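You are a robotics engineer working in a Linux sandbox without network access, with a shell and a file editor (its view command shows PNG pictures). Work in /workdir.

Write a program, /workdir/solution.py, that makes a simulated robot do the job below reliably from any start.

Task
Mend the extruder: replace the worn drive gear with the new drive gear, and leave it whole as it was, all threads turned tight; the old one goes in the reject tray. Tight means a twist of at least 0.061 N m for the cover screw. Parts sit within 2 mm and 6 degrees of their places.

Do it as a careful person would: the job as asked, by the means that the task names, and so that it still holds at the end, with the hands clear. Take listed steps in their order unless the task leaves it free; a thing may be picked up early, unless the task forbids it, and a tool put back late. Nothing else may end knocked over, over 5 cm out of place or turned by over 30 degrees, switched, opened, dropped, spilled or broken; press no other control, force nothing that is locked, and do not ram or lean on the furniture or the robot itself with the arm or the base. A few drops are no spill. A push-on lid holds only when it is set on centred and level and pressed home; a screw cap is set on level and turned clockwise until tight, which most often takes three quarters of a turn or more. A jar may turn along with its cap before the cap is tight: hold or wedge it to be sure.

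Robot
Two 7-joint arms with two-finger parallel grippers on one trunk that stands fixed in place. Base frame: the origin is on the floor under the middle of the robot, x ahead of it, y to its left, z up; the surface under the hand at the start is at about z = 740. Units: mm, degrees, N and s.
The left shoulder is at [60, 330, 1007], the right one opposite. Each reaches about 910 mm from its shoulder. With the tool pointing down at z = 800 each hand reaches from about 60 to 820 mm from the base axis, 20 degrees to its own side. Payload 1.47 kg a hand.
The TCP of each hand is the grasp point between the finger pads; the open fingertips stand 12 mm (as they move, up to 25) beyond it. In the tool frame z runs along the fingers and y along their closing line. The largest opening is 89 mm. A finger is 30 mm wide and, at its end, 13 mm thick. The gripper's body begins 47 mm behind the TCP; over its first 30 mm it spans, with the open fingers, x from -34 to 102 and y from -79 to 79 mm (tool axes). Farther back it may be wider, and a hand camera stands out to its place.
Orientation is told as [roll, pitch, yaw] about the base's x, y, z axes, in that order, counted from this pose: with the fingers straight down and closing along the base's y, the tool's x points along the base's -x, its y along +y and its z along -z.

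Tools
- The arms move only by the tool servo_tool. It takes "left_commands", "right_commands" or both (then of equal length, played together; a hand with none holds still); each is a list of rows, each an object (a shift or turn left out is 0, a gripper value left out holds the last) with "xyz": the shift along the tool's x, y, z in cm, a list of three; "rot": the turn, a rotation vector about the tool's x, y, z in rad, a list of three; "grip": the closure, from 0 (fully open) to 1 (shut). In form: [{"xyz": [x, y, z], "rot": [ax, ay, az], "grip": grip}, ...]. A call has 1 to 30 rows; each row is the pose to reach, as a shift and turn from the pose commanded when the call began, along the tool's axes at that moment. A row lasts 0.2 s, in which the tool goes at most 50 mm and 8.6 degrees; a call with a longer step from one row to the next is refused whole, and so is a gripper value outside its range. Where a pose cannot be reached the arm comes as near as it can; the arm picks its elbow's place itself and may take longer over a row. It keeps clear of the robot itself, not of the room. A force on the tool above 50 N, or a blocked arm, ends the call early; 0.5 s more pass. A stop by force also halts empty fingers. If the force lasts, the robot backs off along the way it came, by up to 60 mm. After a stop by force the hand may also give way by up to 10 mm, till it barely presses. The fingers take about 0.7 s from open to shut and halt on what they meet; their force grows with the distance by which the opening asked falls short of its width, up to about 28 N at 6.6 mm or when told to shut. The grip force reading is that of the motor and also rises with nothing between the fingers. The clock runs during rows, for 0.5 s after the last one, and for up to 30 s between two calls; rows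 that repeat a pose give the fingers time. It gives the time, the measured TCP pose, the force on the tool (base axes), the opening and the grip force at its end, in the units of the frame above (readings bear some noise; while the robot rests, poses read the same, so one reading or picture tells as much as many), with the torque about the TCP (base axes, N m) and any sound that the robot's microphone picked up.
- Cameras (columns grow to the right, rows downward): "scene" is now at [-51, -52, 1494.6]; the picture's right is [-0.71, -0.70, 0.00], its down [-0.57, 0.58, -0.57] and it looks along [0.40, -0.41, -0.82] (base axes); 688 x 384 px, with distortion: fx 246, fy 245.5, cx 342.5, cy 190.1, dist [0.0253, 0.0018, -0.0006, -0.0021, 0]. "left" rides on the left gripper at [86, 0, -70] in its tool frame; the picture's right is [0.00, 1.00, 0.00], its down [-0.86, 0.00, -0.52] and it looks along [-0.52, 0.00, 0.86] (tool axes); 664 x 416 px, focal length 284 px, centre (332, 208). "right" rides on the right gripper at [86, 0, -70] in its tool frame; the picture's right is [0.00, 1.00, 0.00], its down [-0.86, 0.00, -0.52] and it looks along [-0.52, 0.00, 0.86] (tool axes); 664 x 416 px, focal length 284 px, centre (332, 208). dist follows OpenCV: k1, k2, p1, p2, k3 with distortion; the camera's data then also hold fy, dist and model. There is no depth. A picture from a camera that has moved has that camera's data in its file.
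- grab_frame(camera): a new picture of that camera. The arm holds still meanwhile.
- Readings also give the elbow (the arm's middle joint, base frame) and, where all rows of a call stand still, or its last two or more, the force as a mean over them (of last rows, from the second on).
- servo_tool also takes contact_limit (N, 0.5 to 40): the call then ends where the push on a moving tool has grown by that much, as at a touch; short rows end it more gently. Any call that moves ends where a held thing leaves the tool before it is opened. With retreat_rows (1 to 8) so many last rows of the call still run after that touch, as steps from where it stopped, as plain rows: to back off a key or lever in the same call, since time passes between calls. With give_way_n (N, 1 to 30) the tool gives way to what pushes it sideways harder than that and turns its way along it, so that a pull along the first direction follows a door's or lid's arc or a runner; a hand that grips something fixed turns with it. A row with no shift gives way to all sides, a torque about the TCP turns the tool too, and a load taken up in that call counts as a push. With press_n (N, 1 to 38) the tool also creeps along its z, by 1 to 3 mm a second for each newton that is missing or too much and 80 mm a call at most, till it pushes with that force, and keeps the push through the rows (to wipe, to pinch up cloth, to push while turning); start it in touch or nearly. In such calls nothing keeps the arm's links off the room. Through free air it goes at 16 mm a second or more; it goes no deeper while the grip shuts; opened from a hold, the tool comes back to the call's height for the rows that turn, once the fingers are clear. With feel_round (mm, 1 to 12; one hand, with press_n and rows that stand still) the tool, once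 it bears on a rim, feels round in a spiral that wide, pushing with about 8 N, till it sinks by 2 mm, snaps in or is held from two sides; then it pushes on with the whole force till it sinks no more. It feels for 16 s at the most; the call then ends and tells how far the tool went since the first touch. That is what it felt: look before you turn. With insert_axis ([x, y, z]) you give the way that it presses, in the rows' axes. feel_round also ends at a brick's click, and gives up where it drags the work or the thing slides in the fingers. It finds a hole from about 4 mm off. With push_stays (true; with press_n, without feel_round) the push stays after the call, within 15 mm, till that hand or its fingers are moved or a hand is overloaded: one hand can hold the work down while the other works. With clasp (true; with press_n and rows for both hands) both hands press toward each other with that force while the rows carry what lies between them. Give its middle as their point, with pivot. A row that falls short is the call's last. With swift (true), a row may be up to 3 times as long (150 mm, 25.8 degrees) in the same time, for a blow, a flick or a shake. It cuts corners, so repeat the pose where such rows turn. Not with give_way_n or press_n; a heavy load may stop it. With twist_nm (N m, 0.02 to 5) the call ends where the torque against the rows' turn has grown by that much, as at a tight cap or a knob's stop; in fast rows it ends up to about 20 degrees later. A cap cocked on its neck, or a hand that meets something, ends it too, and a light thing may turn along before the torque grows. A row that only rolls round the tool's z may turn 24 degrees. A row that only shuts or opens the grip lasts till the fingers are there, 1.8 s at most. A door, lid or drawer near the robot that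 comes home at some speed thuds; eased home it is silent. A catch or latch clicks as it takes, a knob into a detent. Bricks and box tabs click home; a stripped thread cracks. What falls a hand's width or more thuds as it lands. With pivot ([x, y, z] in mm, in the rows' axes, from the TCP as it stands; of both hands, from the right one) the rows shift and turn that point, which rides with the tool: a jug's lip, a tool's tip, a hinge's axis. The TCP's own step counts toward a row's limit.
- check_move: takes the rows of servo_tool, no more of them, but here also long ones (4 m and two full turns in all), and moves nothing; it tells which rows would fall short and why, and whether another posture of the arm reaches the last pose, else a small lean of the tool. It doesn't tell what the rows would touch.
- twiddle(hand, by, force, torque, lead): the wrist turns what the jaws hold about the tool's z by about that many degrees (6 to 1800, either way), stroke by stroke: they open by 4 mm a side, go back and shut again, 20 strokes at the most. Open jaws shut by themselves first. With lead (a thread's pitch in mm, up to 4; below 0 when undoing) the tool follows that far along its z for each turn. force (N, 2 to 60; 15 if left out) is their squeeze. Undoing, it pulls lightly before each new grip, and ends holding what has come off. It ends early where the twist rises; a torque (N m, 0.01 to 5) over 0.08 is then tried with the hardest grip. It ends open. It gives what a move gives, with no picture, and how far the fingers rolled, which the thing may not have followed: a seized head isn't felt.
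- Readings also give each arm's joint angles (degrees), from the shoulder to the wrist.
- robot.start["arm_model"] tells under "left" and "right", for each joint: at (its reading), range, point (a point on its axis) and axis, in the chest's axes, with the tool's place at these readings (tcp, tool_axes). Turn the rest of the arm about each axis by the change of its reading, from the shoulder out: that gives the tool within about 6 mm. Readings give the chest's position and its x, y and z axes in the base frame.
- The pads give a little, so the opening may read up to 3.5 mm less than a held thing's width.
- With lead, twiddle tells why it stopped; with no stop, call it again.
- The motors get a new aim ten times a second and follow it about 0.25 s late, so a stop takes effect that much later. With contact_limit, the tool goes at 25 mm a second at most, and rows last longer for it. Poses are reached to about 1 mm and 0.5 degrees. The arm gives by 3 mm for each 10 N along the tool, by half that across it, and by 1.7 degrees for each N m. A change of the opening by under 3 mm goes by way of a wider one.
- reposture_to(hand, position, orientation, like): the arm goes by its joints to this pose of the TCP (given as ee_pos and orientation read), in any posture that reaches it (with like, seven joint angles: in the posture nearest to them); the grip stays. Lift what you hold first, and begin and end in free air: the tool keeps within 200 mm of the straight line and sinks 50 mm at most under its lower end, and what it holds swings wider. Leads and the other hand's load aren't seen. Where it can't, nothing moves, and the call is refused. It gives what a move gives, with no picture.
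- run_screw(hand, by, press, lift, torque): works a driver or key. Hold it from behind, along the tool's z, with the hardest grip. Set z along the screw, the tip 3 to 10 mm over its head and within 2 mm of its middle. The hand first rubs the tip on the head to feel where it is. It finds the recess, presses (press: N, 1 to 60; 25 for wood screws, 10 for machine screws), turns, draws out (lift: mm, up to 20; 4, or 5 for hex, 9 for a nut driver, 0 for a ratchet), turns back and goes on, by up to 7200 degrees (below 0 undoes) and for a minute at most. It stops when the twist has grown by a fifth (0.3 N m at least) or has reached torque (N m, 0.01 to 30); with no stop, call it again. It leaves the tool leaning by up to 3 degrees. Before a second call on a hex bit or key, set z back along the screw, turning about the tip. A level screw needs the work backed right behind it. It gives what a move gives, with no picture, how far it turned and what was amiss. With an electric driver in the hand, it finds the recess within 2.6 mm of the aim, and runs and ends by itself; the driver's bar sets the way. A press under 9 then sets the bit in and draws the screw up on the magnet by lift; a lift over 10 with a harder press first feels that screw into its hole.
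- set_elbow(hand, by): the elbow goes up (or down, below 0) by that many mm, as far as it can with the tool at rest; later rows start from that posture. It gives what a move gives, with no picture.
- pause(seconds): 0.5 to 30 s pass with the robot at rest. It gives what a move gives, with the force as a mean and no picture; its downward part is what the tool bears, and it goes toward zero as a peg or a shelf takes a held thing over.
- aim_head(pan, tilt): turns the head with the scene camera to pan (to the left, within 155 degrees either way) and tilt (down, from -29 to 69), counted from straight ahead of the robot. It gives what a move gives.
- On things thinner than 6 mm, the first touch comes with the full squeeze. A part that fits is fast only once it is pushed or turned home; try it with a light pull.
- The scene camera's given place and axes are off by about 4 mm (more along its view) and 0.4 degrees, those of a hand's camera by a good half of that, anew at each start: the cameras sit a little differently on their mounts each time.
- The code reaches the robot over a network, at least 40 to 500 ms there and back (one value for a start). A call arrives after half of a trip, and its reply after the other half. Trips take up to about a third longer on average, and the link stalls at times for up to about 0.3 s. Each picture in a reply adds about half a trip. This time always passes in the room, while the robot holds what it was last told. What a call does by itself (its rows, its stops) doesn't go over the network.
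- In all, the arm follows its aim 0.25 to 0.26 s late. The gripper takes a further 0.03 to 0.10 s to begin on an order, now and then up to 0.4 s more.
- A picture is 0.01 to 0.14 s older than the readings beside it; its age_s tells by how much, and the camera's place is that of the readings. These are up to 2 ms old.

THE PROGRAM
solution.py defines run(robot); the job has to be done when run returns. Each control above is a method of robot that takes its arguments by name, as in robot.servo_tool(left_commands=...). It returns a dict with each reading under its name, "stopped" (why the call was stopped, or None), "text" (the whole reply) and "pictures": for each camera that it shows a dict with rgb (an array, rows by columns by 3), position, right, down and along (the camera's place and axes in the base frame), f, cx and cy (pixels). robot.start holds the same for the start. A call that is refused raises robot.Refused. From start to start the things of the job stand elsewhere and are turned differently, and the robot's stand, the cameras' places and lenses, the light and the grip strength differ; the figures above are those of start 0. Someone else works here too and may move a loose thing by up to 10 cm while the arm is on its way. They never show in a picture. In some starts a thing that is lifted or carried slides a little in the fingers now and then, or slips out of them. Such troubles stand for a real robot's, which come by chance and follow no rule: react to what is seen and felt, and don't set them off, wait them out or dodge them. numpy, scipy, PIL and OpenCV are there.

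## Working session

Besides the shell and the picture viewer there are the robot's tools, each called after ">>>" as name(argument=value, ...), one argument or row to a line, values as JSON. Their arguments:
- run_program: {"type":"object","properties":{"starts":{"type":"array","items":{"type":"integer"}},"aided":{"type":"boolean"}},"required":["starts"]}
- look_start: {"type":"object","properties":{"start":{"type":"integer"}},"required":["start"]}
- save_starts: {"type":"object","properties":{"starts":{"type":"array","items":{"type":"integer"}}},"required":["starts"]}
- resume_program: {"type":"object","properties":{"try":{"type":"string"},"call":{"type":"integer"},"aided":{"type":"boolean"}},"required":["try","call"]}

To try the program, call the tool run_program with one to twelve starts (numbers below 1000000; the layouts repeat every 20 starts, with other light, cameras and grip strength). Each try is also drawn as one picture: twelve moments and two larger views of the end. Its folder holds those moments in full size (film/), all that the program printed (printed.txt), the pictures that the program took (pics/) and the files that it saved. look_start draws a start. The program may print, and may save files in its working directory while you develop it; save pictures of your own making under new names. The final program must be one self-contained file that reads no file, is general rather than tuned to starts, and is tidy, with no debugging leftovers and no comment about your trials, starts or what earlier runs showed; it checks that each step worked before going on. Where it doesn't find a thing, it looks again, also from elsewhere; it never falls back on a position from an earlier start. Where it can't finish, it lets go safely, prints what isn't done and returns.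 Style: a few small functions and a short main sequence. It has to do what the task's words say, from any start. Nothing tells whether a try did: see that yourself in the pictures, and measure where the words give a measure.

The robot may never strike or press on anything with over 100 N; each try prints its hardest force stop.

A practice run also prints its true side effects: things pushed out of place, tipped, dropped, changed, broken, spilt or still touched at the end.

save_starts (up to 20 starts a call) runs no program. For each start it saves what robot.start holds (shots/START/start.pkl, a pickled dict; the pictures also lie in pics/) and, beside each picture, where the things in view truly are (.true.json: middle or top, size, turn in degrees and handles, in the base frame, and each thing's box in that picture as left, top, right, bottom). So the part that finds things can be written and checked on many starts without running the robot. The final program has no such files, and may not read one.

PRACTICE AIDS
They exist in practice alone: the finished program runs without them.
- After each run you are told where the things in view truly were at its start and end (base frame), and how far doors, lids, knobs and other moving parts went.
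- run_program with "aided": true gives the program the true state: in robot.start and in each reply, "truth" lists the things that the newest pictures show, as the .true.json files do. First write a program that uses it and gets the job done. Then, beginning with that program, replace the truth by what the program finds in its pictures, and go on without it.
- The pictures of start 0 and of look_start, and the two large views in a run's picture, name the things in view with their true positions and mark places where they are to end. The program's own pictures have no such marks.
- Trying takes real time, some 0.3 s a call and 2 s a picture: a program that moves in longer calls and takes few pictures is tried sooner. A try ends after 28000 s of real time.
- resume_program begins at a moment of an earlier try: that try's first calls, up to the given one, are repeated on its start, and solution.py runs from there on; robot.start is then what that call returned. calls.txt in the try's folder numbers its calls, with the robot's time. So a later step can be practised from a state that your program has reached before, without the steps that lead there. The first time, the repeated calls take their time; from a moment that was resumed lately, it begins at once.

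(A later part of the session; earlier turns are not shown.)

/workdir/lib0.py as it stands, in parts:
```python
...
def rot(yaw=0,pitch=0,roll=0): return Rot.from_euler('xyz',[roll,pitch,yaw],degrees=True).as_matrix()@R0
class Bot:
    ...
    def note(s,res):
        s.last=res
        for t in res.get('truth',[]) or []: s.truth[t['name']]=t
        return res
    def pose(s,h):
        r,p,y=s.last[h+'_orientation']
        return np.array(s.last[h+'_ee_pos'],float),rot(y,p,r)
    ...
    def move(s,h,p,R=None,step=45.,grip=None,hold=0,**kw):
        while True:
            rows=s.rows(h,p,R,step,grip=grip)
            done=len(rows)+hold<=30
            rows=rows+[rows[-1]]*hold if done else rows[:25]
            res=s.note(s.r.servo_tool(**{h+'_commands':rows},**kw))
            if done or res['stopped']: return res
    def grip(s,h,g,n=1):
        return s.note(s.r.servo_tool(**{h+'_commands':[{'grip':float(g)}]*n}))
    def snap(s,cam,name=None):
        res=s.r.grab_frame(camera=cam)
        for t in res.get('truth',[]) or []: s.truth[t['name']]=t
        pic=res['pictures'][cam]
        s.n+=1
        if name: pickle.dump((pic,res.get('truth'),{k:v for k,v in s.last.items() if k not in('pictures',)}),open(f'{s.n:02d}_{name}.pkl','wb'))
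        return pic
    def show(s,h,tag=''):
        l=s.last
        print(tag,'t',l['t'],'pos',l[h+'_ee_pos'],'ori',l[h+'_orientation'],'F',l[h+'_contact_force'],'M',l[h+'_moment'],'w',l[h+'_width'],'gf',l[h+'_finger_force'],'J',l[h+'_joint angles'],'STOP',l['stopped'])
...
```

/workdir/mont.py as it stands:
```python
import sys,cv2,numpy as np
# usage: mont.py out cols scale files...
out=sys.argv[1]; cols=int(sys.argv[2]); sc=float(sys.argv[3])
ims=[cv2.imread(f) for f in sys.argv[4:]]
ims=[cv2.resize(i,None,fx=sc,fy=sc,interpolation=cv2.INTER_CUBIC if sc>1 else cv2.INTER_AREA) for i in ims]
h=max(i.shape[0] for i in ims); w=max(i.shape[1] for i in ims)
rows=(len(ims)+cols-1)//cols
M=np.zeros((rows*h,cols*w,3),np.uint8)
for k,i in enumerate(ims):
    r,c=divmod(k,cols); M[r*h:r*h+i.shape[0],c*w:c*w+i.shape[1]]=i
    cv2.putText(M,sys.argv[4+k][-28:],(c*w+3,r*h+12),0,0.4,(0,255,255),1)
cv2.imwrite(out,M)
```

>>> run_program(
  starts=[2],
  aided=true,
)

```text
start 2: the program ran to its end; ended at 77 s after 51 calls; force stops 0; side effects: none; picture: runs/004_start2/film.png
truly, at the start (base frame, mm): extruder middle [437.0, 26.0, 786.0], turned -64.0 degrees; extruder cover middle [439.0, 26.0, 824.0], turned -64.0 degrees; new drive gear middle [253.0, 117.0, 755.0], turned 148.0 degrees; cover screw middle [456.0, 35.0, 823.0], turned -64.0 degrees; reject top [465.0, -171.0, 752.0], turned -91.0 degrees; hex screwdriver middle [325.0, -159.0, 809.0], turned -91.0 degrees; reject tray middle [465.0, -171.0, 759.0], turned -91.0 degrees; extruder kit board middle [387.0, 30.0, 770.0], turned -91.0 degrees; extruder leaflet middle [679.0, 24.0, 873.0], turned -90.0 degrees
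truly, at the end (base frame, mm): extruder middle [437.0, 26.0, 786.0], turned -64.0 degrees; extruder cover middle [439.0, 26.0, 824.0], turned -64.0 degrees; new drive gear middle [253.0, 117.0, 755.0], turned 148.0 degrees; cover screw middle [456.0, 35.0, 823.0], turned -64.0 degrees; reject top [465.0, -171.0, 752.0], turned -91.0 degrees; extruder kit board middle [387.0, 30.0, 770.0], turned -91.0 degrees; extruder leaflet middle [679.0, 24.0, 873.0], turned -90.0 degrees; reject tray middle [465.0, -171.0, 759.0], turned -91.0 degrees; hex screwdriver middle [325.0, -159.0, 809.0], turned -91.0 degrees
.1, 6.6, 30.6, -136.7] STOP None
touch t 66.1 pos [320.1, -39.4, 772.3] ori [0.1, 0.0, 0.1] F [0.6, 0.6, 0.6] M [-0.02, -0.01, -0.03] w 0.3 gf 21.4 J [85.2, 9.5, -35.4, 145.6, 12.1, 27.1, -140.8] STOP stopped in row 7 (right hand): the force on the tool changed by as much as was asked; the commanded pose now lies on the row's line, as far along as the tool got
  after t 67.6 pos [320.0, -39.4, 772.3] ori [0.1, 0.0, 0.1] F [-0.6, -0.2, -0.3] M [-0.02, 0.0, 0.0] w 0.3 gf 21.0 J [85.2, 9.4, -35.4, 145.6, 12.1, 27.1, -140.7] STOP None
t: 67.6
left_ee_pos: [350.4, 401.4, 1107.7]
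left_orientation: [0.0, 0.0, 0.0]
left_contact_force: [-0.1, -0.1, 0.1]
left_mean force: [0.06, 0.15, 0.02]
left_moment: [0.01, 0.0, -0.02]
left_width: 88.6
left_finger_force: 0.1
left_joint angles: [44.0, -46.3, -34.5, 122.7, -24.4, 97.4, -164.6]
left_elbow: [-49.8, 479.4, 1241.1]
right_ee_pos: [320.0, -39.4, 772.3]
right_orientation: [0.1, 0.0, 0.1]
right_contact_force: [-0.6, -0.2, -0.3]
right_mean force: [0.24, -0.04, 0.04]
right_moment: [-0.02, 0.0, 0.0]
right_width: 0.3
right_finger_force: 21.0
right_joint angles: [85.2, 9.4, -35.4, 145.6, 12.1, 27.1, -140.7]
right_elbow: [96.0, -240.3, 1287.9]
chest position: [0.2, -0.0, 1007.1]
chest axes: [[1.0, 0.0, 0.0], [0.0, 1.0, 0.0], [0.0, 0.0, 1.0]]
head pan, tilt: [4.8, 59.6]
 t 74.6 pos [454.1, 34.8, 900.9] ori [0.2, 0.2, -63.8] F [0.5, 0.2, 0.4] M [-0.02, -0.02, -0.01] w 26.8 gf 0.0 J [77.0, 20.2, -38.2, 107.2, 14.8, 57.4, -83.7] STOP None
t: 74.6
left_ee_pos: [350.4, 401.6, 1107.7]
left_orientation: [0.0, 0.0, 0.1]
left_contact_force: [0.6, 0.4, 0.9]
left_mean force: [0.02, 0.01, 0.25]
left_moment: [0.0, 0.0, -0.01]
left_width: 88.6
left_finger_force: 0.0
left_joint angles: [44.0, -46.3, -34.5, 122.7, -24.4, 97.4, -164.7]
left_elbow: [-49.8, 479.4, 1241.1]
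right_ee_pos: [454.1, 34.8, 900.9]
right_orientation: [0.2, 0.2, -63.8]
right_contact_force: [0.5, 0.2, 0.4]
right_mean force: [0.34, 0.29, 0.14]
right_moment: [-0.02, -0.02, -0.01]
right_width: 26.8
right_finger_force: 0.0
right_joint angles: [77.0, 20.2, -38.2, 107.2, 14.8, 57.4, -83.7]
right_elbow: [123.6, -201.7, 1270.9]
right joints allow a turn about the tool's z of: [290.0, -100.0]
chest position: [0.2, -0.0, 1007.1]
chest axes: [[1.0, 0.0, 0.0], [0.0, 1.0, 0.0], [0.0, 0.0, 1.0]]
head pan, tilt: [4.8, 59.6]
 t 76.1 pos [457.0, 32.6, 864.9] ori [0.0, -0.3, -64.2] F [0.5, -0.1, 0.6] M [0.01, -0.03, -0.01] w 26.8 gf 0.0 J [75.3, 23.5, -36.3, 109.0, 16.9, 53.0, -84.8] STOP None
```

```bash
cd /workdir; grep -E "^(grip|touch|  after| t )" runs/004_start2/printed.txt | cut -c1-190; ls runs/004_start2/pics; P=runs/004_start2/pics; python3 mont.py v/a.png 2 1.4 $(ls $P/*_right.png | tail -4)
```

```text
 t 5.7 pos [320.1, -38.4, 788.9] ori [0.0, 0.0, 0.0] F [0.0, 0.2, 0.7] M [0.02, 0.01, 0.0] w 88.9 gf 0.1 J [88.5, 6.5, -39.3, 145.2, 8.2, 30.1, -137.8] STOP None
grip 0 t 6.8 pos [320.1, -38.4, 789.0] ori [0.0, 0.0, 0.0] F [0.0, 0.6, 0.0] M [0.02, 0.02, 0.01] w 88.9 gf 0.1 J [88.5, 6.5, -39.3, 145.2, 8.2, 30.1, -137.8] STOP None
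touch t 12.5 pos [321.2, -41.5, 760.3] ori [0.0, 0.0, 0.0] F [0.4, 0.6, -0.6] M [-0.01, -0.01, -0.02] w 88.9 gf 0.2 J [88.1, 12.6, -37.8, 145.4, 18.0, 25.7, -145.3] STOP stopped in row 19 (r
  after t 14.1 pos [321.1, -41.5, 760.3] ori [0.0, 0.0, 0.0] F [0.5, 0.4, 0.9] M [0.0, -0.04, 0.0] w 88.9 gf 0.1 J [88.1, 12.6, -37.8, 145.4, 18.0, 25.7, -145.3] STOP None
grip 0.2 t 16.5 pos [319.9, -41.0, 788.3] ori [0.0, 0.0, 0.0] F [0.2, 0.1, 1.1] M [0.01, 0.02, 0.01] w 70.8 gf 0.0 J [90.8, 6.3, -41.8, 145.7, 8.5, 29.8, -138.3] STOP None
touch t 21.5 pos [319.5, -38.5, 766.5] ori [0.0, 0.0, 0.0] F [0.3, 0.4, -0.2] M [-0.01, 0.0, -0.01] w 70.8 gf 0.1 J [88.4, 11.3, -38.0, 145.3, 15.7, 26.6, -143.2] STOP stopped in row 16 (rig
  after t 23.0 pos [320.4, -38.6, 766.7] ori [0.0, 0.0, 0.0] F [-0.7, 0.2, 0.1] M [0.02, -0.02, 0.01] w 70.8 gf 0.0 J [88.2, 11.4, -37.9, 145.2, 15.8, 26.6, -143.4] STOP None
grip 0.4 t 25.3 pos [320.4, -41.1, 790.8] ori [0.0, 0.0, 0.0] F [-0.1, -0.1, -0.4] M [-0.01, -0.03, -0.04] w 52.8 gf 0.1 J [90.0, 5.7, -41.2, 145.6, 7.5, 30.3, -137.6] STOP None
touch t 29.2 pos [318.7, -38.4, 770.2] ori [0.0, 0.0, 0.0] F [-0.1, 0.6, -0.1] M [-0.01, 0.01, 0.0] w 52.8 gf 0.0 J [88.2, 10.3, -38.0, 145.5, 14.0, 27.1, -141.9] STOP stopped in row 10 (rig
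  after t 30.7 pos [318.7, -38.4, 770.2] ori [0.0, 0.0, 0.0] F [-1.1, 0.4, 0.2] M [0.01, -0.03, 0.0] w 52.8 gf 0.1 J [88.2, 10.3, -38.0, 145.5, 14.0, 27.1, -141.9] STOP None
grip 0.55 t 33.0 pos [319.5, -40.3, 790.4] ori [0.0, 0.0, 0.0] F [-0.2, 0.1, -0.7] M [-0.01, -0.01, 0.0] w 40.1 gf 0.0 J [89.3, 5.8, -40.4, 145.6, 7.5, 30.2, -137.4] STOP None
touch t 36.4 pos [322.4, -39.5, 772.2] ori [0.0, 0.0, 0.0] F [0.0, -0.5, -0.4] M [-0.04, -0.04, 0.02] w 40.1 gf 0.0 J [87.3, 10.1, -37.7, 145.2, 13.5, 27.4, -142.0] STOP stopped in row 7 (ri
  after t 37.8 pos [322.3, -39.5, 772.2] ori [0.0, 0.0, 0.0] F [-0.3, 0.3, 0.0] M [-0.02, 0.02, 0.03] w 40.1 gf 0.1 J [87.3, 10.1, -37.7, 145.2, 13.5, 27.4, -142.0] STOP None
grip 0.7 t 40.7 pos [319.2, -41.3, 788.5] ori [0.0, 0.0, 0.0] F [0.6, -0.1, 0.1] M [0.0, 0.03, 0.03] w 26.8 gf 0.0 J [88.6, 5.9, -39.7, 145.8, 7.6, 29.8, -137.6] STOP None
touch t 44.2 pos [319.8, -38.8, 773.1] ori [0.0, 0.0, 0.0] F [0.4, -0.1, 0.0] M [0.03, -0.03, 0.0] w 26.8 gf 0.0 J [87.1, 9.6, -37.3, 145.4, 12.8, 27.4, -141.2] STOP stopped in row 8 (right 
  after t 45.7 pos [319.7, -38.8, 773.1] ori [0.0, 0.0, 0.0] F [0.2, 0.5, 0.3] M [0.0, 0.01, 0.01] w 26.8 gf 0.1 J [87.1, 9.6, -37.3, 145.4, 12.8, 27.4, -141.2] STOP None
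grip 0.8 t 48.0 pos [320.6, -41.5, 790.4] ori [0.1, 0.0, 0.1] F [0.6, 0.9, -0.5] M [0.04, 0.0, 0.02] w 18.0 gf 0.1 J [87.9, 5.6, -39.2, 145.6, 7.2, 30.1, -137.4] STOP None
touch t 51.3 pos [319.6, -39.7, 773.3] ori [0.0, 0.0, 0.1] F [-0.3, 0.0, 0.1] M [0.0, 0.04, 0.0] w 18.0 gf 0.0 J [86.5, 9.4, -36.8, 145.6, 12.3, 27.4, -140.9] STOP stopped in row 7 (right ha
  after t 52.7 pos [319.6, -39.7, 773.3] ori [0.1, 0.0, 0.1] F [0.8, 0.4, 0.0] M [0.0, 0.01, -0.01] w 18.0 gf 0.0 J [86.5, 9.4, -36.8, 145.6, 12.3, 27.3, -140.9] STOP None
grip 0.9 t 55.6 pos [320.7, -39.9, 790.9] ori [0.1, 0.0, -0.4] F [0.6, -0.1, 0.3] M [0.01, 0.02, 0.02] w 8.2 gf 0.1 J [87.3, 5.7, -38.5, 145.4, 7.0, 30.3, -136.7] STOP None
touch t 59.0 pos [319.3, -40.6, 772.9] ori [0.1, 0.0, 0.1] F [-0.1, 0.8, -0.1] M [0.02, 0.0, 0.02] w 8.2 gf 0.0 J [85.9, 9.2, -36.2, 145.8, 11.9, 27.2, -140.7] STOP stopped in row 7 (right h
  after t 60.5 pos [319.2, -40.6, 772.9] ori [0.1, 0.0, 0.1] F [-0.1, -0.4, 0.0] M [0.05, 0.0, -0.03] w 8.2 gf 0.1 J [85.9, 9.2, -36.2, 145.8, 11.9, 27.2, -140.7] STOP None
grip 1.0 t 62.8 pos [320.7, -39.7, 790.2] ori [-0.4, -0.1, 0.1] F [0.2, -0.6, 0.0] M [0.01, -0.03, 0.0] w 0.3 gf 21.1 J [86.8, 6.0, -37.8, 145.1, 6.6, 30.6, -136.7] STOP None
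touch t 66.1 pos [320.1, -39.4, 772.3] ori [0.1, 0.0, 0.1] F [0.6, 0.6, 0.6] M [-0.02, -0.01, -0.03] w 0.3 gf 21.4 J [85.2, 9.5, -35.4, 145.6, 12.1, 27.1, -140.8] STOP stopped in row 7 (righ
  after t 67.6 pos [320.0, -39.4, 772.3] ori [0.1, 0.0, 0.1] F [-0.6, -0.2, -0.3] M [-0.02, 0.0, 0.0] w 0.3 gf 21.0 J [85.2, 9.4, -35.4, 145.6, 12.1, 27.1, -140.7] STOP None
 t 74.6 pos [454.1, 34.8, 900.9] ori [0.2, 0.2, -63.8] F [0.5, 0.2, 0.4] M [-0.02, -0.02, -0.01] w 26.8 gf 0.0 J [77.0, 20.2, -38.2, 107.2, 14.8, 57.4, -83.7] STOP None
 t 76.1 pos [457.0, 32.6, 864.9] ori [0.0, -0.3, -64.2] F [0.5, -0.1, 0.6] M [0.01, -0.03, -0.01] w 26.8 gf 0.0 J [75.3, 23.5, -36.3, 109.0, 16.9, 53.0, -84.8] STOP None
000_left.json
000_left.png
000_right.json
000_right.png
000_scene.json
000_scene.png
028_right.json
028_right.png
041_right.json
041_right.png
055_right.json
055_right.png
062_right.json
062_right.png
```

View /workdir/v/a.png

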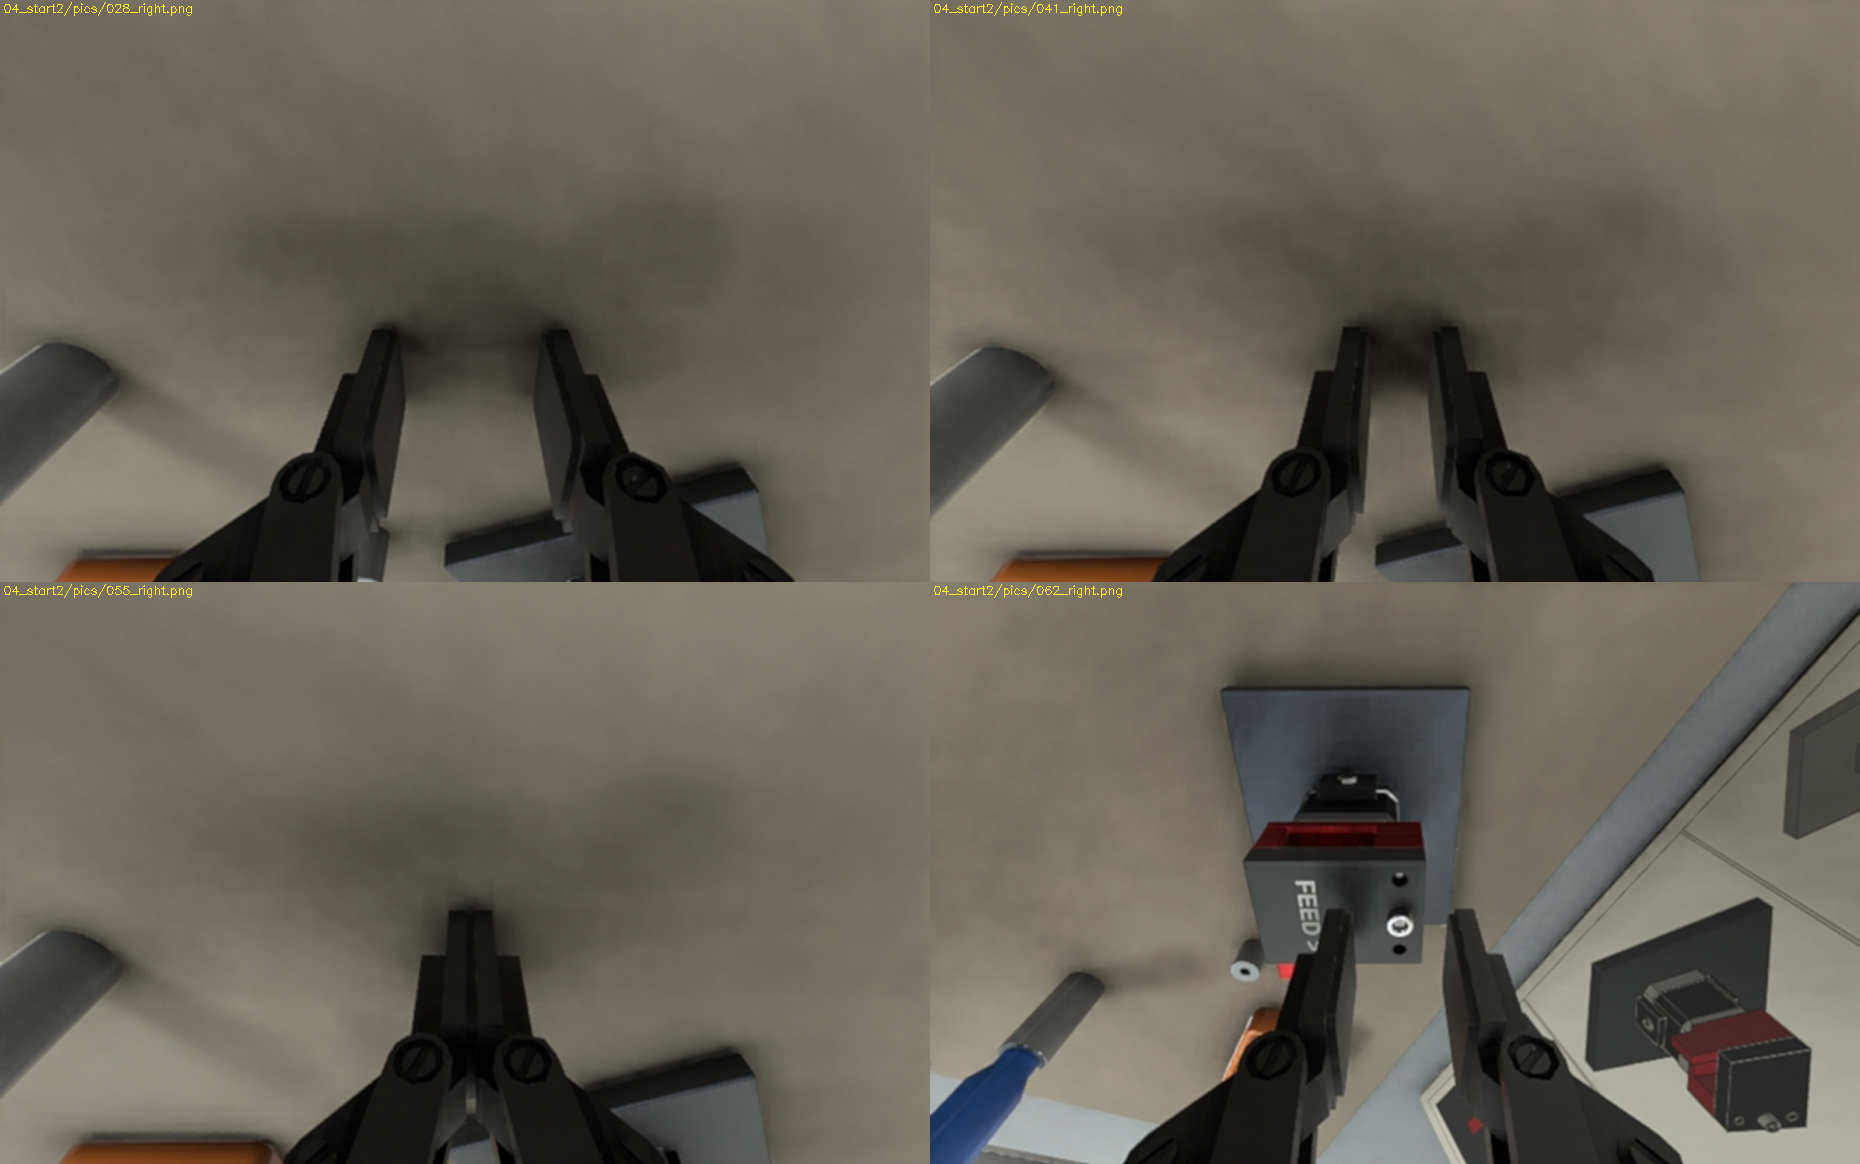

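```bash
cd /workdir; cat > ex3.py <<'E'
def run(robot):
    b=Bot(robot); h='right'
    b.move('left',[350,400,1107])
    S=np.array([456.,35.,0])
    b.move(h,[S[0],S[1],900],rot(-64),hold=2,grip=0.8); b.show(h)
    for tgt in ([456,35,870],[456,35,863],[458,35,863],[456,37,863],[456,35,863]):
        print('target',tgt)
        for i in range(4):
            b.move(h,tgt,rot(-64),hold=0); print('   ',np.round(b.pose(h)[0]-tgt,2),b.last[h+'_orientation'],b.last['t'])
    b.snap(h,'screw')
    b.move(h,[456,35,850],rot(-64),step=1.0,contact_limit=3); b.show(h,'touch')
    p,R=b.pose(h)
    b.move(h,p+[0,0,0.7],rot(-64)); b.show(h,'up')
    b.snap(h,'screw')
    b.grip(h,1.0); b.show(h,'shut')
    b.snap(h,'screw')
    for i in range(10):
        r=b.note(robot.servo_tool(right_commands=[{'rot':[0,0,-0.05]}]*3)); b.show(h,'turn')
    b.snap(h,'screw')
    r=b.note(robot.twiddle(hand=h,by=-720,force=40,lead=-0.8)); print(r['text'])
    b.snap(h,'screw'); print(b.truth['cover screw'],b.truth['extruder'])
E
cat lib0.py ex3.py > solution.py
```

```text
(no output)
```

>>> run_program(
  starts=[2],
  aided=true,
)

```text
start 2: the program ran to its end; ended at 113 s after 41 calls; force stops 0; side effects: none; picture: runs/005_start2/film.png
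truly, at the start (base frame, mm): extruder middle [437.0, 26.0, 786.0], turned -64.0 degrees; extruder cover middle [439.0, 26.0, 824.0], turned -64.0 degrees; new drive gear middle [253.0, 117.0, 755.0], turned 148.0 degrees; cover screw middle [456.0, 35.0, 823.0], turned -64.0 degrees; reject top [465.0, -171.0, 752.0], turned -91.0 degrees; hex screwdriver middle [325.0, -159.0, 809.0], turned -91.0 degrees; reject tray middle [465.0, -171.0, 759.0], turned -91.0 degrees; extruder kit board middle [387.0, 30.0, 770.0], turned -91.0 degrees; extruder leaflet middle [679.0, 24.0, 873.0], turned -90.0 degrees
truly, at the end (base frame, mm): extruder middle [437.0, 26.0, 786.0], turned -64.0 degrees; extruder cover middle [439.0, 26.0, 824.0], turned -65.0 degrees; new drive gear middle [253.0, 117.0, 755.0], turned 148.0 degrees; cover screw middle [456.0, 35.0, 825.0], turned -36.0 degrees; reject top [465.0, -171.0, 752.0], turned -91.0 degrees; extruder kit board middle [387.0, 30.0, 770.0], turned -91.0 degrees; extruder leaflet middle [679.0, 24.0, 873.0], turned -90.0 degrees; reject tray middle [465.0, -171.0, 759.0], turned -91.0 degrees; hex screwdriver middle [325.0, -159.0, 809.0], turned -91.0 degrees
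3.3, -94.3] STOP None
turn t 38.9 pos [456.0, 35.5, 854.7] ori [-0.3, 0.3, -55.6] F [0.5, 0.7, -1.8] M [0.03, -0.04, 0.0] w 8.4 gf 26.0 J [79.8, 26.5, -41.5, 108.8, 22.1, 53.2, -96.7] STOP None
turn t 40.4 pos [455.9, 35.5, 854.7] ori [-0.3, 0.3, -52.5] F [0.1, -0.2, -0.8] M [0.03, 0.02, -0.02] w 8.4 gf 26.2 J [79.2, 26.3, -40.8, 108.8, 21.6, 53.0, -99.5] STOP None
turn t 41.8 pos [455.9, 35.5, 854.7] ori [-0.3, 0.3, -49.9] F [-0.1, 0.1, 0.2] M [0.0, 0.01, 0.02] w 8.4 gf 25.6 J [78.6, 26.1, -40.2, 108.8, 21.2, 53.0, -101.9] STOP None
turn t 43.3 pos [455.9, 35.5, 854.7] ori [-0.3, 0.3, -46.8] F [0.1, 0.2, 0.3] M [0.01, -0.05, 0.03] w 8.4 gf 25.3 J [78.1, 25.8, -39.5, 108.8, 20.7, 52.9, -104.7] STOP None
turn t 44.8 pos [455.9, 35.5, 854.8] ori [-0.3, 0.3, -44.3] F [0.4, 0.7, 0.0] M [-0.02, -0.03, 0.03] w 8.4 gf 26.2 J [77.6, 25.7, -38.9, 108.8, 20.4, 52.8, -106.9] STOP None
turn t 46.2 pos [455.9, 35.4, 854.8] ori [-0.3, 0.3, -41.3] F [-0.1, 0.5, -0.7] M [0.02, -0.01, 0.0] w 8.4 gf 25.6 J [77.0, 25.5, -38.3, 108.8, 19.9, 52.8, -109.6] STOP None
turn t 47.7 pos [455.7, 35.4, 854.8] ori [-0.1, 0.1, -38.6] F [0.9, -0.3, -2.5] M [0.01, -0.05, 0.03] w 8.4 gf 25.5 J [76.7, 25.2, -37.8, 109.1, 19.3, 52.3, -111.9] STOP None
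turn t 49.1 pos [455.6, 35.3, 854.9] ori [0.1, 0.1, -35.7] F [1.3, 2.4, -2.7] M [0.01, -0.06, 0.01] w 8.4 gf 26.1 J [76.2, 24.8, -37.2, 109.4, 18.9, 51.9, -114.5] STOP None
t: 112.3
left_ee_pos: [349.8, 401.8, 1108.3]
left_orientation: [0.0, 0.0, 0.0]
left_contact_force: [0.8, 0.3, 0.2]
left_mean force: [-0.15, -0.01, 0.13]
left_moment: [0.01, -0.02, 0.01]
left_width: 88.6
left_finger_force: 0.1
left_joint angles: [44.2, -46.5, -34.5, 122.7, -24.5, 97.5, -164.5]
left_elbow: [-49.8, 480.4, 1240.1]
right_ee_pos: [456.2, 35.2, 857.2]
right_orientation: [-0.1, 0.4, -35.5]
right_contact_force: [0.4, 0.7, 0.0]
right_mean force: [-0.12, -0.07, 0.27]
right_moment: [0.0, 0.05, 0.01]
right_width: 14.1
right_finger_force: 0.1
right_joint angles: [33.3, 20.5, 10.1, 109.5, -4.1, 50.5, -99.1]
right_elbow: [181.8, -237.1, 1264.7]
chest position: [0.2, -0.0, 1007.1]
chest axes: [[1.0, 0.0, 0.0], [0.0, 1.0, 0.0], [0.0, 0.0, 1.0]]
head pan, tilt: [4.8, 59.6]
fingers rolled: -720.0
strokes: 5
{'name': 'cover screw', 'centre': [456.0, 35.0, 825.0], 'size': [8.0, 8.0, 21.0], 'yaw': -36.0, 'tilt': 0, 'foot_top_z': [815.0, 836.0]} {'name': 'extruder', 'centre': [437.0, 26.0, 786.0], 'size': [120.0, 100.0, 77.0], 'yaw': -64.0, 'tilt': 0, 'foot_top_z': [748.0, 825.0]}
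```

```bash
cd /workdir; head -42 runs/005_start2/printed.txt | cut -c1-190; cat runs/005_start2/calls.txt | tail -22; P=runs/005_start2/pics; python3 mont.py v/a.png 2 1.4 $(ls $P/*_right.png | tail -4)
```

```text
 t 4.8 pos [458.0, 35.0, 901.7] ori [-0.1, 0.0, -63.8] F [0.7, 0.3, -0.4] M [0.0, 0.03, 0.0] w 17.5 gf 0.0 J [83.1, 23.3, -46.1, 105.7, 19.4, 59.3, -86.9] STOP None
target [456, 35, 870]
    [0.2 1.6 0.9] [0.0, 0.1, -64.4] 5.9
    [-1.1 -0.9 -1.1] [0.0, 0.1, -63.8] 7.0
    [-0.3  0.3  0.1] [0.1, 0.1, -63.8] 8.1
    [-0.3 -0.7 -0.9] [-0.1, -0.4, -64.3] 9.1
target [456, 35, 863]
    [-0.4 -0.5 -1. ] [0.0, 0.1, -63.8] 10.2
    [-0.1  0.5  0.3] [0.0, 0.1, -63.8] 11.3
    [ 1.1 -0.5  0.1] [0.0, 0.1, -64.3] 12.3
    [-0.3 -0.5  0.2] [0.0, 0.1, -64.3] 13.6
target [458, 35, 863]
    [-0.1  0.6  0.3] [-0.1, -0.4, -63.8] 14.6
    [0.  0.5 0.2] [0.0, 0.1, -63.8] 15.7
    [-0.1  0.5  0.2] [0.0, 0.1, -63.8] 16.8
    [ 0.  -0.6 -1. ] [0.0, 0.1, -64.3] 17.8
target [456, 37, 863]
    [-0.9 -0.1  0.6] [0.0, 0.1, -63.9] 18.9
    [-0.7 -0.2 -0.8] [0.0, 0.1, -63.9] 19.9
    [ 0.5 -0.1 -0.5] [0.3, -0.3, -64.3] 21.0
    [0.2 0.6 0.5] [-0.3, -0.1, -63.8] 22.1
target [456, 35, 863]
    [ 0.3 -0.9 -0.1] [0.3, 0.2, -64.2] 23.2
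    [ 0.3 -0.5 -0.2] [0.1, -0.4, -63.7] 24.2
    [0.1 0.5 1. ] [-0.4, -0.1, -64.4] 25.3
    [ 0.1  0.2 -0.3] [0.2, 0.1, -63.8] 26.4
touch t 30.1 pos [455.4, 36.5, 854.5] ori [0.2, 0.0, -63.8] F [-0.3, -0.9, -0.5] M [0.0, 0.03, 0.0] w 17.5 gf 0.2 J [81.9, 27.0, -43.6, 109.2, 23.2, 52.7, -89.2] STOP stopped in row 11 (righ
up t 31.2 pos [456.2, 36.1, 855.0] ori [-0.2, 0.2, -64.3] F [-0.3, 0.7, -0.6] M [-0.03, 0.01, -0.01] w 17.5 gf 0.1 J [81.5, 27.2, -43.5, 108.6, 23.5, 53.4, -89.0] STOP None
shut t 33.2 pos [455.9, 35.7, 854.9] ori [-0.3, 0.2, -64.3] F [-1.1, -0.8, 0.8] M [-0.09, 0.0, 0.01] w 8.4 gf 25.7 J [81.4, 27.2, -43.5, 108.7, 23.5, 53.5, -89.0] STOP None
turn t 35.2 pos [455.9, 35.6, 854.9] ori [-0.3, 0.3, -61.1] F [-1.1, 0.2, 0.2] M [-0.01, -0.01, -0.03] w 8.4 gf 25.5 J [80.8, 27.0, -42.8, 108.7, 23.0, 53.4, -91.9] STOP None
turn t 36.7 pos [455.9, 35.6, 854.9] ori [-0.3, 0.3, -58.4] F [0.4, 0.0, 0.7] M [0.05, 0.02, 0.01] w 8.4 gf 25.6 J [80.3, 26.7, -42.1, 108.7, 22.5, 53.3, -94.3] STOP None
turn t 38.9 pos [456.0, 35.5, 854.7] ori [-0.3, 0.3, -55.6] F [0.5, 0.7, -1.8] M [0.03, -0.04, 0.0] w 8.4 gf 26.0 J [79.8, 26.5, -41.5, 108.8, 22.1, 53.2, -96.7] STOP None
turn t 40.4 pos [455.9, 35.5, 854.7] ori [-0.3, 0.3, -52.5] F [0.1, -0.2, -0.8] M [0.03, 0.02, -0.02] w 8.4 gf 26.2 J [79.2, 26.3, -40.8, 108.8, 21.6, 53.0, -99.5] STOP None
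turn t 41.8 pos [455.9, 35.5, 854.7] ori [-0.3, 0.3, -49.9] F [-0.1, 0.1, 0.2] M [0.0, 0.01, 0.02] w 8.4 gf 25.6 J [78.6, 26.1, -40.2, 108.8, 21.2, 53.0, -101.9] STOP None
turn t 43.3 pos [455.9, 35.5, 854.7] ori [-0.3, 0.3, -46.8] F [0.1, 0.2, 0.3] M [0.01, -0.05, 0.03] w 8.4 gf 25.3 J [78.1, 25.8, -39.5, 108.8, 20.7, 52.9, -104.7] STOP None
turn t 44.8 pos [455.9, 35.5, 854.8] ori [-0.3, 0.3, -44.3] F [0.4, 0.7, 0.0] M [-0.02, -0.03, 0.03] w 8.4 gf 26.2 J [77.6, 25.7, -38.9, 108.8, 20.4, 52.8, -106.9] STOP None
turn t 46.2 pos [455.9, 35.4, 854.8] ori [-0.3, 0.3, -41.3] F [-0.1, 0.5, -0.7] M [0.02, -0.01, 0.0] w 8.4 gf 25.6 J [77.0, 25.5, -38.3, 108.8, 19.9, 52.8, -109.6] STOP None
turn t 47.7 pos [455.7, 35.4, 854.8] ori [-0.1, 0.1, -38.6] F [0.9, -0.3, -2.5] M [0.01, -0.05, 0.03] w 8.4 gf 25.5 J [76.7, 25.2, -37.8, 109.1, 19.3, 52.3, -111.9] STOP None
turn t 49.1 pos [455.6, 35.3, 854.9] ori [0.1, 0.1, -35.7] F [1.3, 2.4, -2.7] M [0.01, -0.06, 0.01] w 8.4 gf 26.1 J [76.2, 24.8, -37.2, 109.4, 18.9, 51.9, -114.5] STOP None
t: 112.3
left_ee_pos: [349.8, 401.8, 1108.3]
left_orientation: [0.0, 0.0, 0.0]
20 24.2 s servo_tool
21 25.3 s servo_tool
22 26.4 s servo_tool
23 26.8 s grab_frame
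24 30.1 s servo_tool
25 31.2 s servo_tool
26 31.7 s grab_frame
27 33.2 s servo_tool
28 33.6 s grab_frame
29 35.2 s servo_tool
30 36.7 s servo_tool
31 38.9 s servo_tool
32 40.4 s servo_tool
33 41.8 s servo_tool
34 43.3 s servo_tool
35 44.8 s servo_tool
36 46.2 s servo_tool
37 47.7 s servo_tool
38 49.1 s servo_tool
39 49.5 s grab_frame
40 112.3 s twiddle
41 112.7 s grab_frame
```

View /workdir/v/a.png

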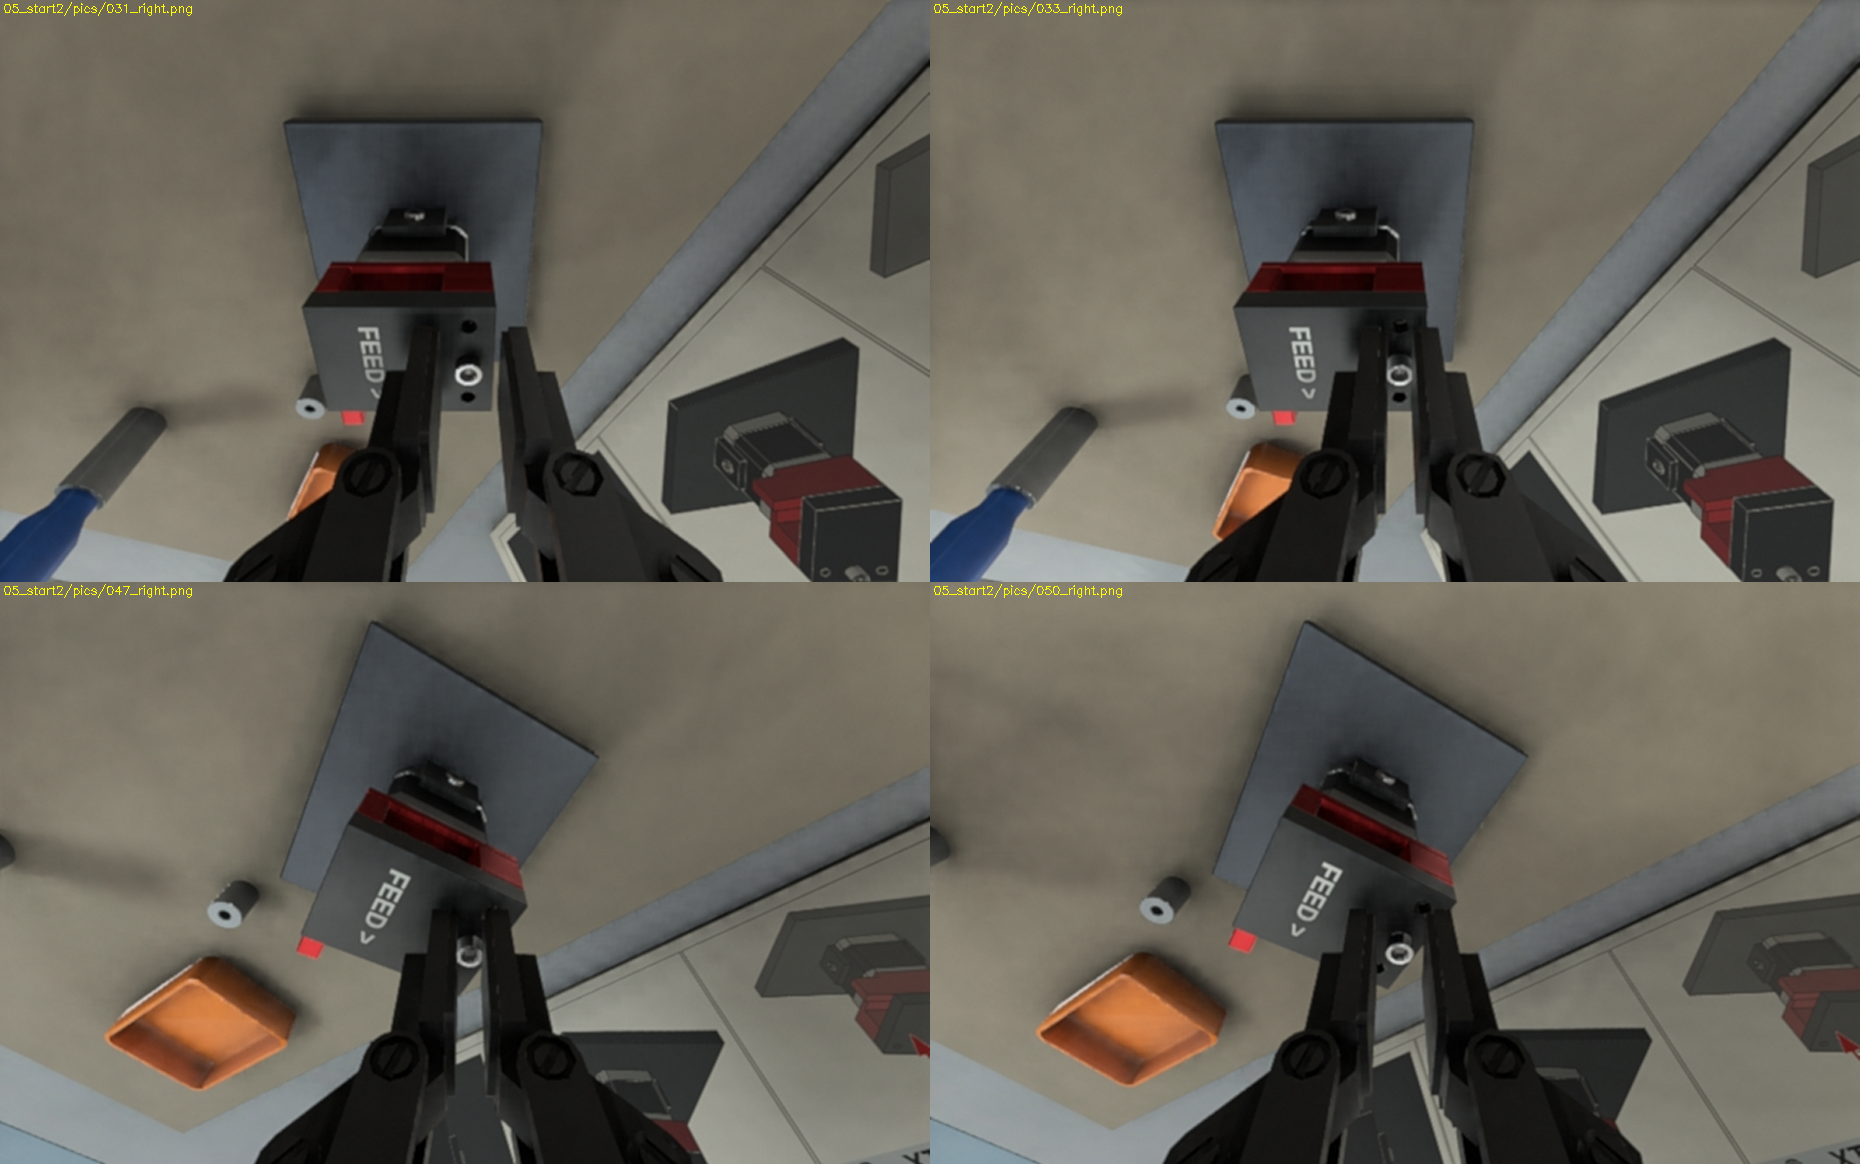

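```bash
cd /workdir; cat >> lib0.py <<'E'
def brief(r):
    return ' | '.join(l for l in r['text'].split('\n') if not l.startswith(('left_','right_','chest','head')))
def settle(b,h,p,R,tol=0.4,n=8):
    p=np.array(p,float)
    for i in range(n):
        q,_=b.pose(h)
        if np.linalg.norm(q-p)<tol: break
        b.move(h,q+(p-q)*(1 if i==0 else 0.6),R)
    print('  settled',i,np.round(b.pose(h)[0]-p,2))
E
cat > ex4.py <<'E'
def run(robot):
    b=Bot(robot); h='right'
    b.note(robot.pause(seconds=0.5))
    for i in range(4):
        r=b.note(robot.twiddle(hand=h,by=-1800,force=15,lead=-0.8)); print(brief(r)); b.show(h)
        b.snap(h,'screw'); print(b.truth['cover screw'],b.truth['extruder cover'])
        if r[h+'_width']<10: break
    p,R=b.pose(h)
    b.move(h,p+[0,0,25],R,step=5); b.show(h); b.snap(h,'held'); print(b.truth['cover screw'],b.truth['extruder cover'])
E
cat lib0.py ex4.py > solution.py
```

```text
(no output)
```

>>> resume_program(
  try="005_start2",
  call=41,
  aided=true,
)

```text
start 2: the program ran to its end; ended at 224 s after 7 calls; force stops 0; side effects: ex screw is still touched; picture: runs/006_start2/film.png
truly, at the start (base frame, mm): extruder middle [437.0, 26.0, 786.0], turned -64.0 degrees; extruder cover middle [439.0, 26.0, 824.0], turned -64.0 degrees; new drive gear middle [253.0, 117.0, 755.0], turned 148.0 degrees; cover screw middle [456.0, 35.0, 823.0], turned -64.0 degrees; reject top [465.0, -171.0, 752.0], turned -91.0 degrees; hex screwdriver middle [325.0, -159.0, 809.0], turned -91.0 degrees; reject tray middle [465.0, -171.0, 759.0], turned -91.0 degrees; extruder kit board middle [387.0, 30.0, 770.0], turned -91.0 degrees; extruder leaflet middle [679.0, 24.0, 873.0], turned -90.0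 degrees
truly, at the end (base frame, mm): extruder middle [437.0, 26.0, 786.0], turned -64.0 degrees; extruder cover middle [439.0, 27.0, 824.0], turned -64.0 degrees; new drive gear middle [253.0, 117.0, 755.0], turned 148.0 degrees; cover screw middle [456.0, 35.0, 858.0], turned 61.0 degrees; reject top [465.0, -171.0, 752.0], turned -91.0 degrees; extruder kit board middle [387.0, 30.0, 770.0], turned -91.0 degrees; extruder leaflet middle [679.0, 24.0, 873.0], turned -90.0 degrees; hex screwdriver middle [325.0, -159.0, 809.0], turned -91.0 degrees; reject tray middle [465.0, -171.0, 759.0], turned -91.0 degrees
t: 178.6 | fingers rolled: -960.0 | strokes: 6
 t 178.6 pos [455.4, 34.9, 859.0] ori [-0.1, -0.4, 25.8] F [0.3, -0.1, -0.8] M [0.01, 0.04, 0.02] w 14.3 gf 0.0 J [8.2, 24.4, 38.3, 109.7, -19.2, 51.9, -149.9] STOP None
{'name': 'cover screw', 'centre': [456.0, 35.0, 827.0], 'size': [8.0, 8.0, 21.0], 'yaw': -151.0, 'tilt': 0, 'foot_top_z': [817.0, 838.0]} {'name': 'extruder cover', 'centre': [438.0, 27.0, 824.0], 'size': [42.0, 55.0, 9.0], 'yaw': -64.0, 'tilt': 0, 'foot_top_z': [820.0, 829.0]}
t: 221.0 | fingers rolled: -570.0 | strokes: 4 | stopped: it has come off its thread and is still held
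 t 221.0 pos [455.8, 34.3, 866.4] ori [-0.4, -0.7, 55.8] F [0.2, -0.3, 0.5] M [0.0, 0.01, -0.01] w 7.7 gf 25.8 J [-1.5, 27.5, 49.7, 109.2, -25.9, 54.4, -175.5] STOP it has come off its thread and is still held
{'name': 'cover screw', 'centre': [456.0, 34.0, 834.0], 'size': [8.0, 8.0, 21.0], 'yaw': 60.0, 'tilt': 1, 'foot_top_z': [823.0, 844.0]} {'name': 'extruder cover', 'centre': [439.0, 27.0, 824.0], 'size': [42.0, 55.0, 9.0], 'yaw': -64.0, 'tilt': 0, 'foot_top_z': [820.0, 829.0]}
 t 223.6 pos [455.7, 35.1, 890.6] ori [-0.4, -0.7, 55.8] F [-0.3, -0.2, -0.5] M [0.05, 0.0, -0.03] w 7.7 gf 25.9 J [-5.0, 26.8, 54.4, 107.6, -25.9, 58.1, -175.4] STOP None
{'name': 'cover screw', 'centre': [456.0, 35.0, 858.0], 'size': [8.0, 8.0, 21.0], 'yaw': 61.0, 'tilt': 1, 'foot_top_z': [847.0, 869.0]} {'name': 'extruder cover', 'centre': [439.0, 27.0, 824.0], 'size': [42.0, 55.0, 9.0], 'yaw': -64.0, 'tilt': 0, 'foot_top_z': [820.0, 829.0]}
```

```bash
cd /workdir; cat > geo.py <<'E'
import numpy as np, json, cv2, glob, pickle
def load(f):
    c=json.load(open(f[:-4]+'.json')); c={k:(np.array(v) if isinstance(v,list) else v) for k,v in c.items()}
    c['rgb']=cv2.imread(f)[:,:,::-1].copy(); return c
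def ray(c,u,v):
    d=c['along']+c['right']*(u-c['cx'])/c['f']+c['down']*(v-c['cy'])/c['f']; return d/np.linalg.norm(d)
def onz(c,u,v,z):
    d=ray(c,u,v); return c['position']+d*(z-c['position'][2])/d[2]
def proj(c,P):
    d=np.asarray(P,float)-c['position']; z=d@c['along']
    return np.stack([c['cx']+c['f']*(d@c['right'])/z,c['cy']+c['f']*(d@c['down'])/z],-1)
def tri(obs):
    A=np.zeros((3,3));b=np.zeros(3)
    for c,u,v in obs:
        d=ray(c,u,v);M=np.eye(3)-np.outer(d,d);A+=M;b+=M@c['position']
    P=np.linalg.solve(A,b); return P,[np.round(proj(c,P)-[u,v],1) for c,u,v in obs]
def ortho(c,centre,yaw,z,half=40,ppm=8):
    # picture: right = local x (yaw), up = local y
    n=int(2*half*ppm); a=(np.arange(n)+.5)/ppm-half
    X,Y=np.meshgrid(a,-a); t=np.radians(yaw)
    P=np.stack([centre[0]+X*np.cos(t)-Y*np.sin(t),centre[1]+X*np.sin(t)+Y*np.cos(t),X*0+z],-1)
    uv=proj(c,P).astype(np.float32)
    return cv2.remap(c['rgb'],uv[...,0],uv[...,1],cv2.INTER_CUBIC)
def grid(im,half,ppm,step=10):
    im=im.copy()
    for k in range(-int(half//step)*step,int(half)+1,step):
        p=int(round((k+half)*ppm))
        for q in range(-int(half//step)*step,int(half)+1,step):
            cv2.drawMarker(im,(p,int(round((q+half)*ppm))),(0,255,0),cv2.MARKER_CROSS,6,1)
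    return im
def tile(ims,cols,out):
    h=max(i.shape[0] for i in ims); w=max(i.shape[1] for i in ims); rows=(len(ims)+cols-1)//cols
    M=np.zeros((rows*h,cols*w,3),np.uint8)
    for k,i in enumerate(ims):
        if i.ndim==2: i=np.dstack([i]*3)
        r,c=divmod(k,cols); M[r*h:r*h+i.shape[0],c*w:c*w+i.shape[1]]=i
    cv2.imwrite(out,M[:,:,::-1])
E
python3 - <<'E'
from geo import *
P='runs/003_start2/pics/'
a,b,c,d=[load(P+n+'_right.png') for n in('019','022','027','029')]
e=load(P+'038_right.png'); f=load(P+'040_right.png')
k=1.4
print('post',tri([(a,229/k,91/k),(c,265/k,(913-582)/k),(d,(1370-930)/k,(1010-582)/k),(e,(1501-930)/k,318/k),(f,581/k,(891-582)/k)]))
print('pin',tri([(a,748/k,353/k),(b,(1434-930)/k,467/k)]), onz(a,920/k,201/k,749))
print('screw',tri([(a,471/k,405/k),(b,(1342-930)/k,386/k),(c,524/k,(961-582)/k),(d,(1456-930)/k,(920-582)/k)]))
tile([grid(ortho(x,[439,26],-64,829,40,8),40,8) for x in (a,b,c,d)],2,'v/a.png')
E
```

```text
post (array([413.93650609, -80.90773013, 767.79843621]), [array([4.5, 5.9]), array([-0.1,  0.4]), array([-3.5,  0.1]), array([-1.1, -0.1]), array([-1.5,  0.8])])
pin (array([428.03883839, 207.49615393, 742.52640768]), [array([-0.5, -0.9]), array([-0.2,  0.8])]) [324.64609329 202.69563518 749.        ]
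screw (array([457.41597244,  35.17094201, 831.24716962]), [array([-1.5,  1.3]), array([-2.6,  1.6]), array([-1.6, -0.8]), array([-3.2, -2.1])])
```

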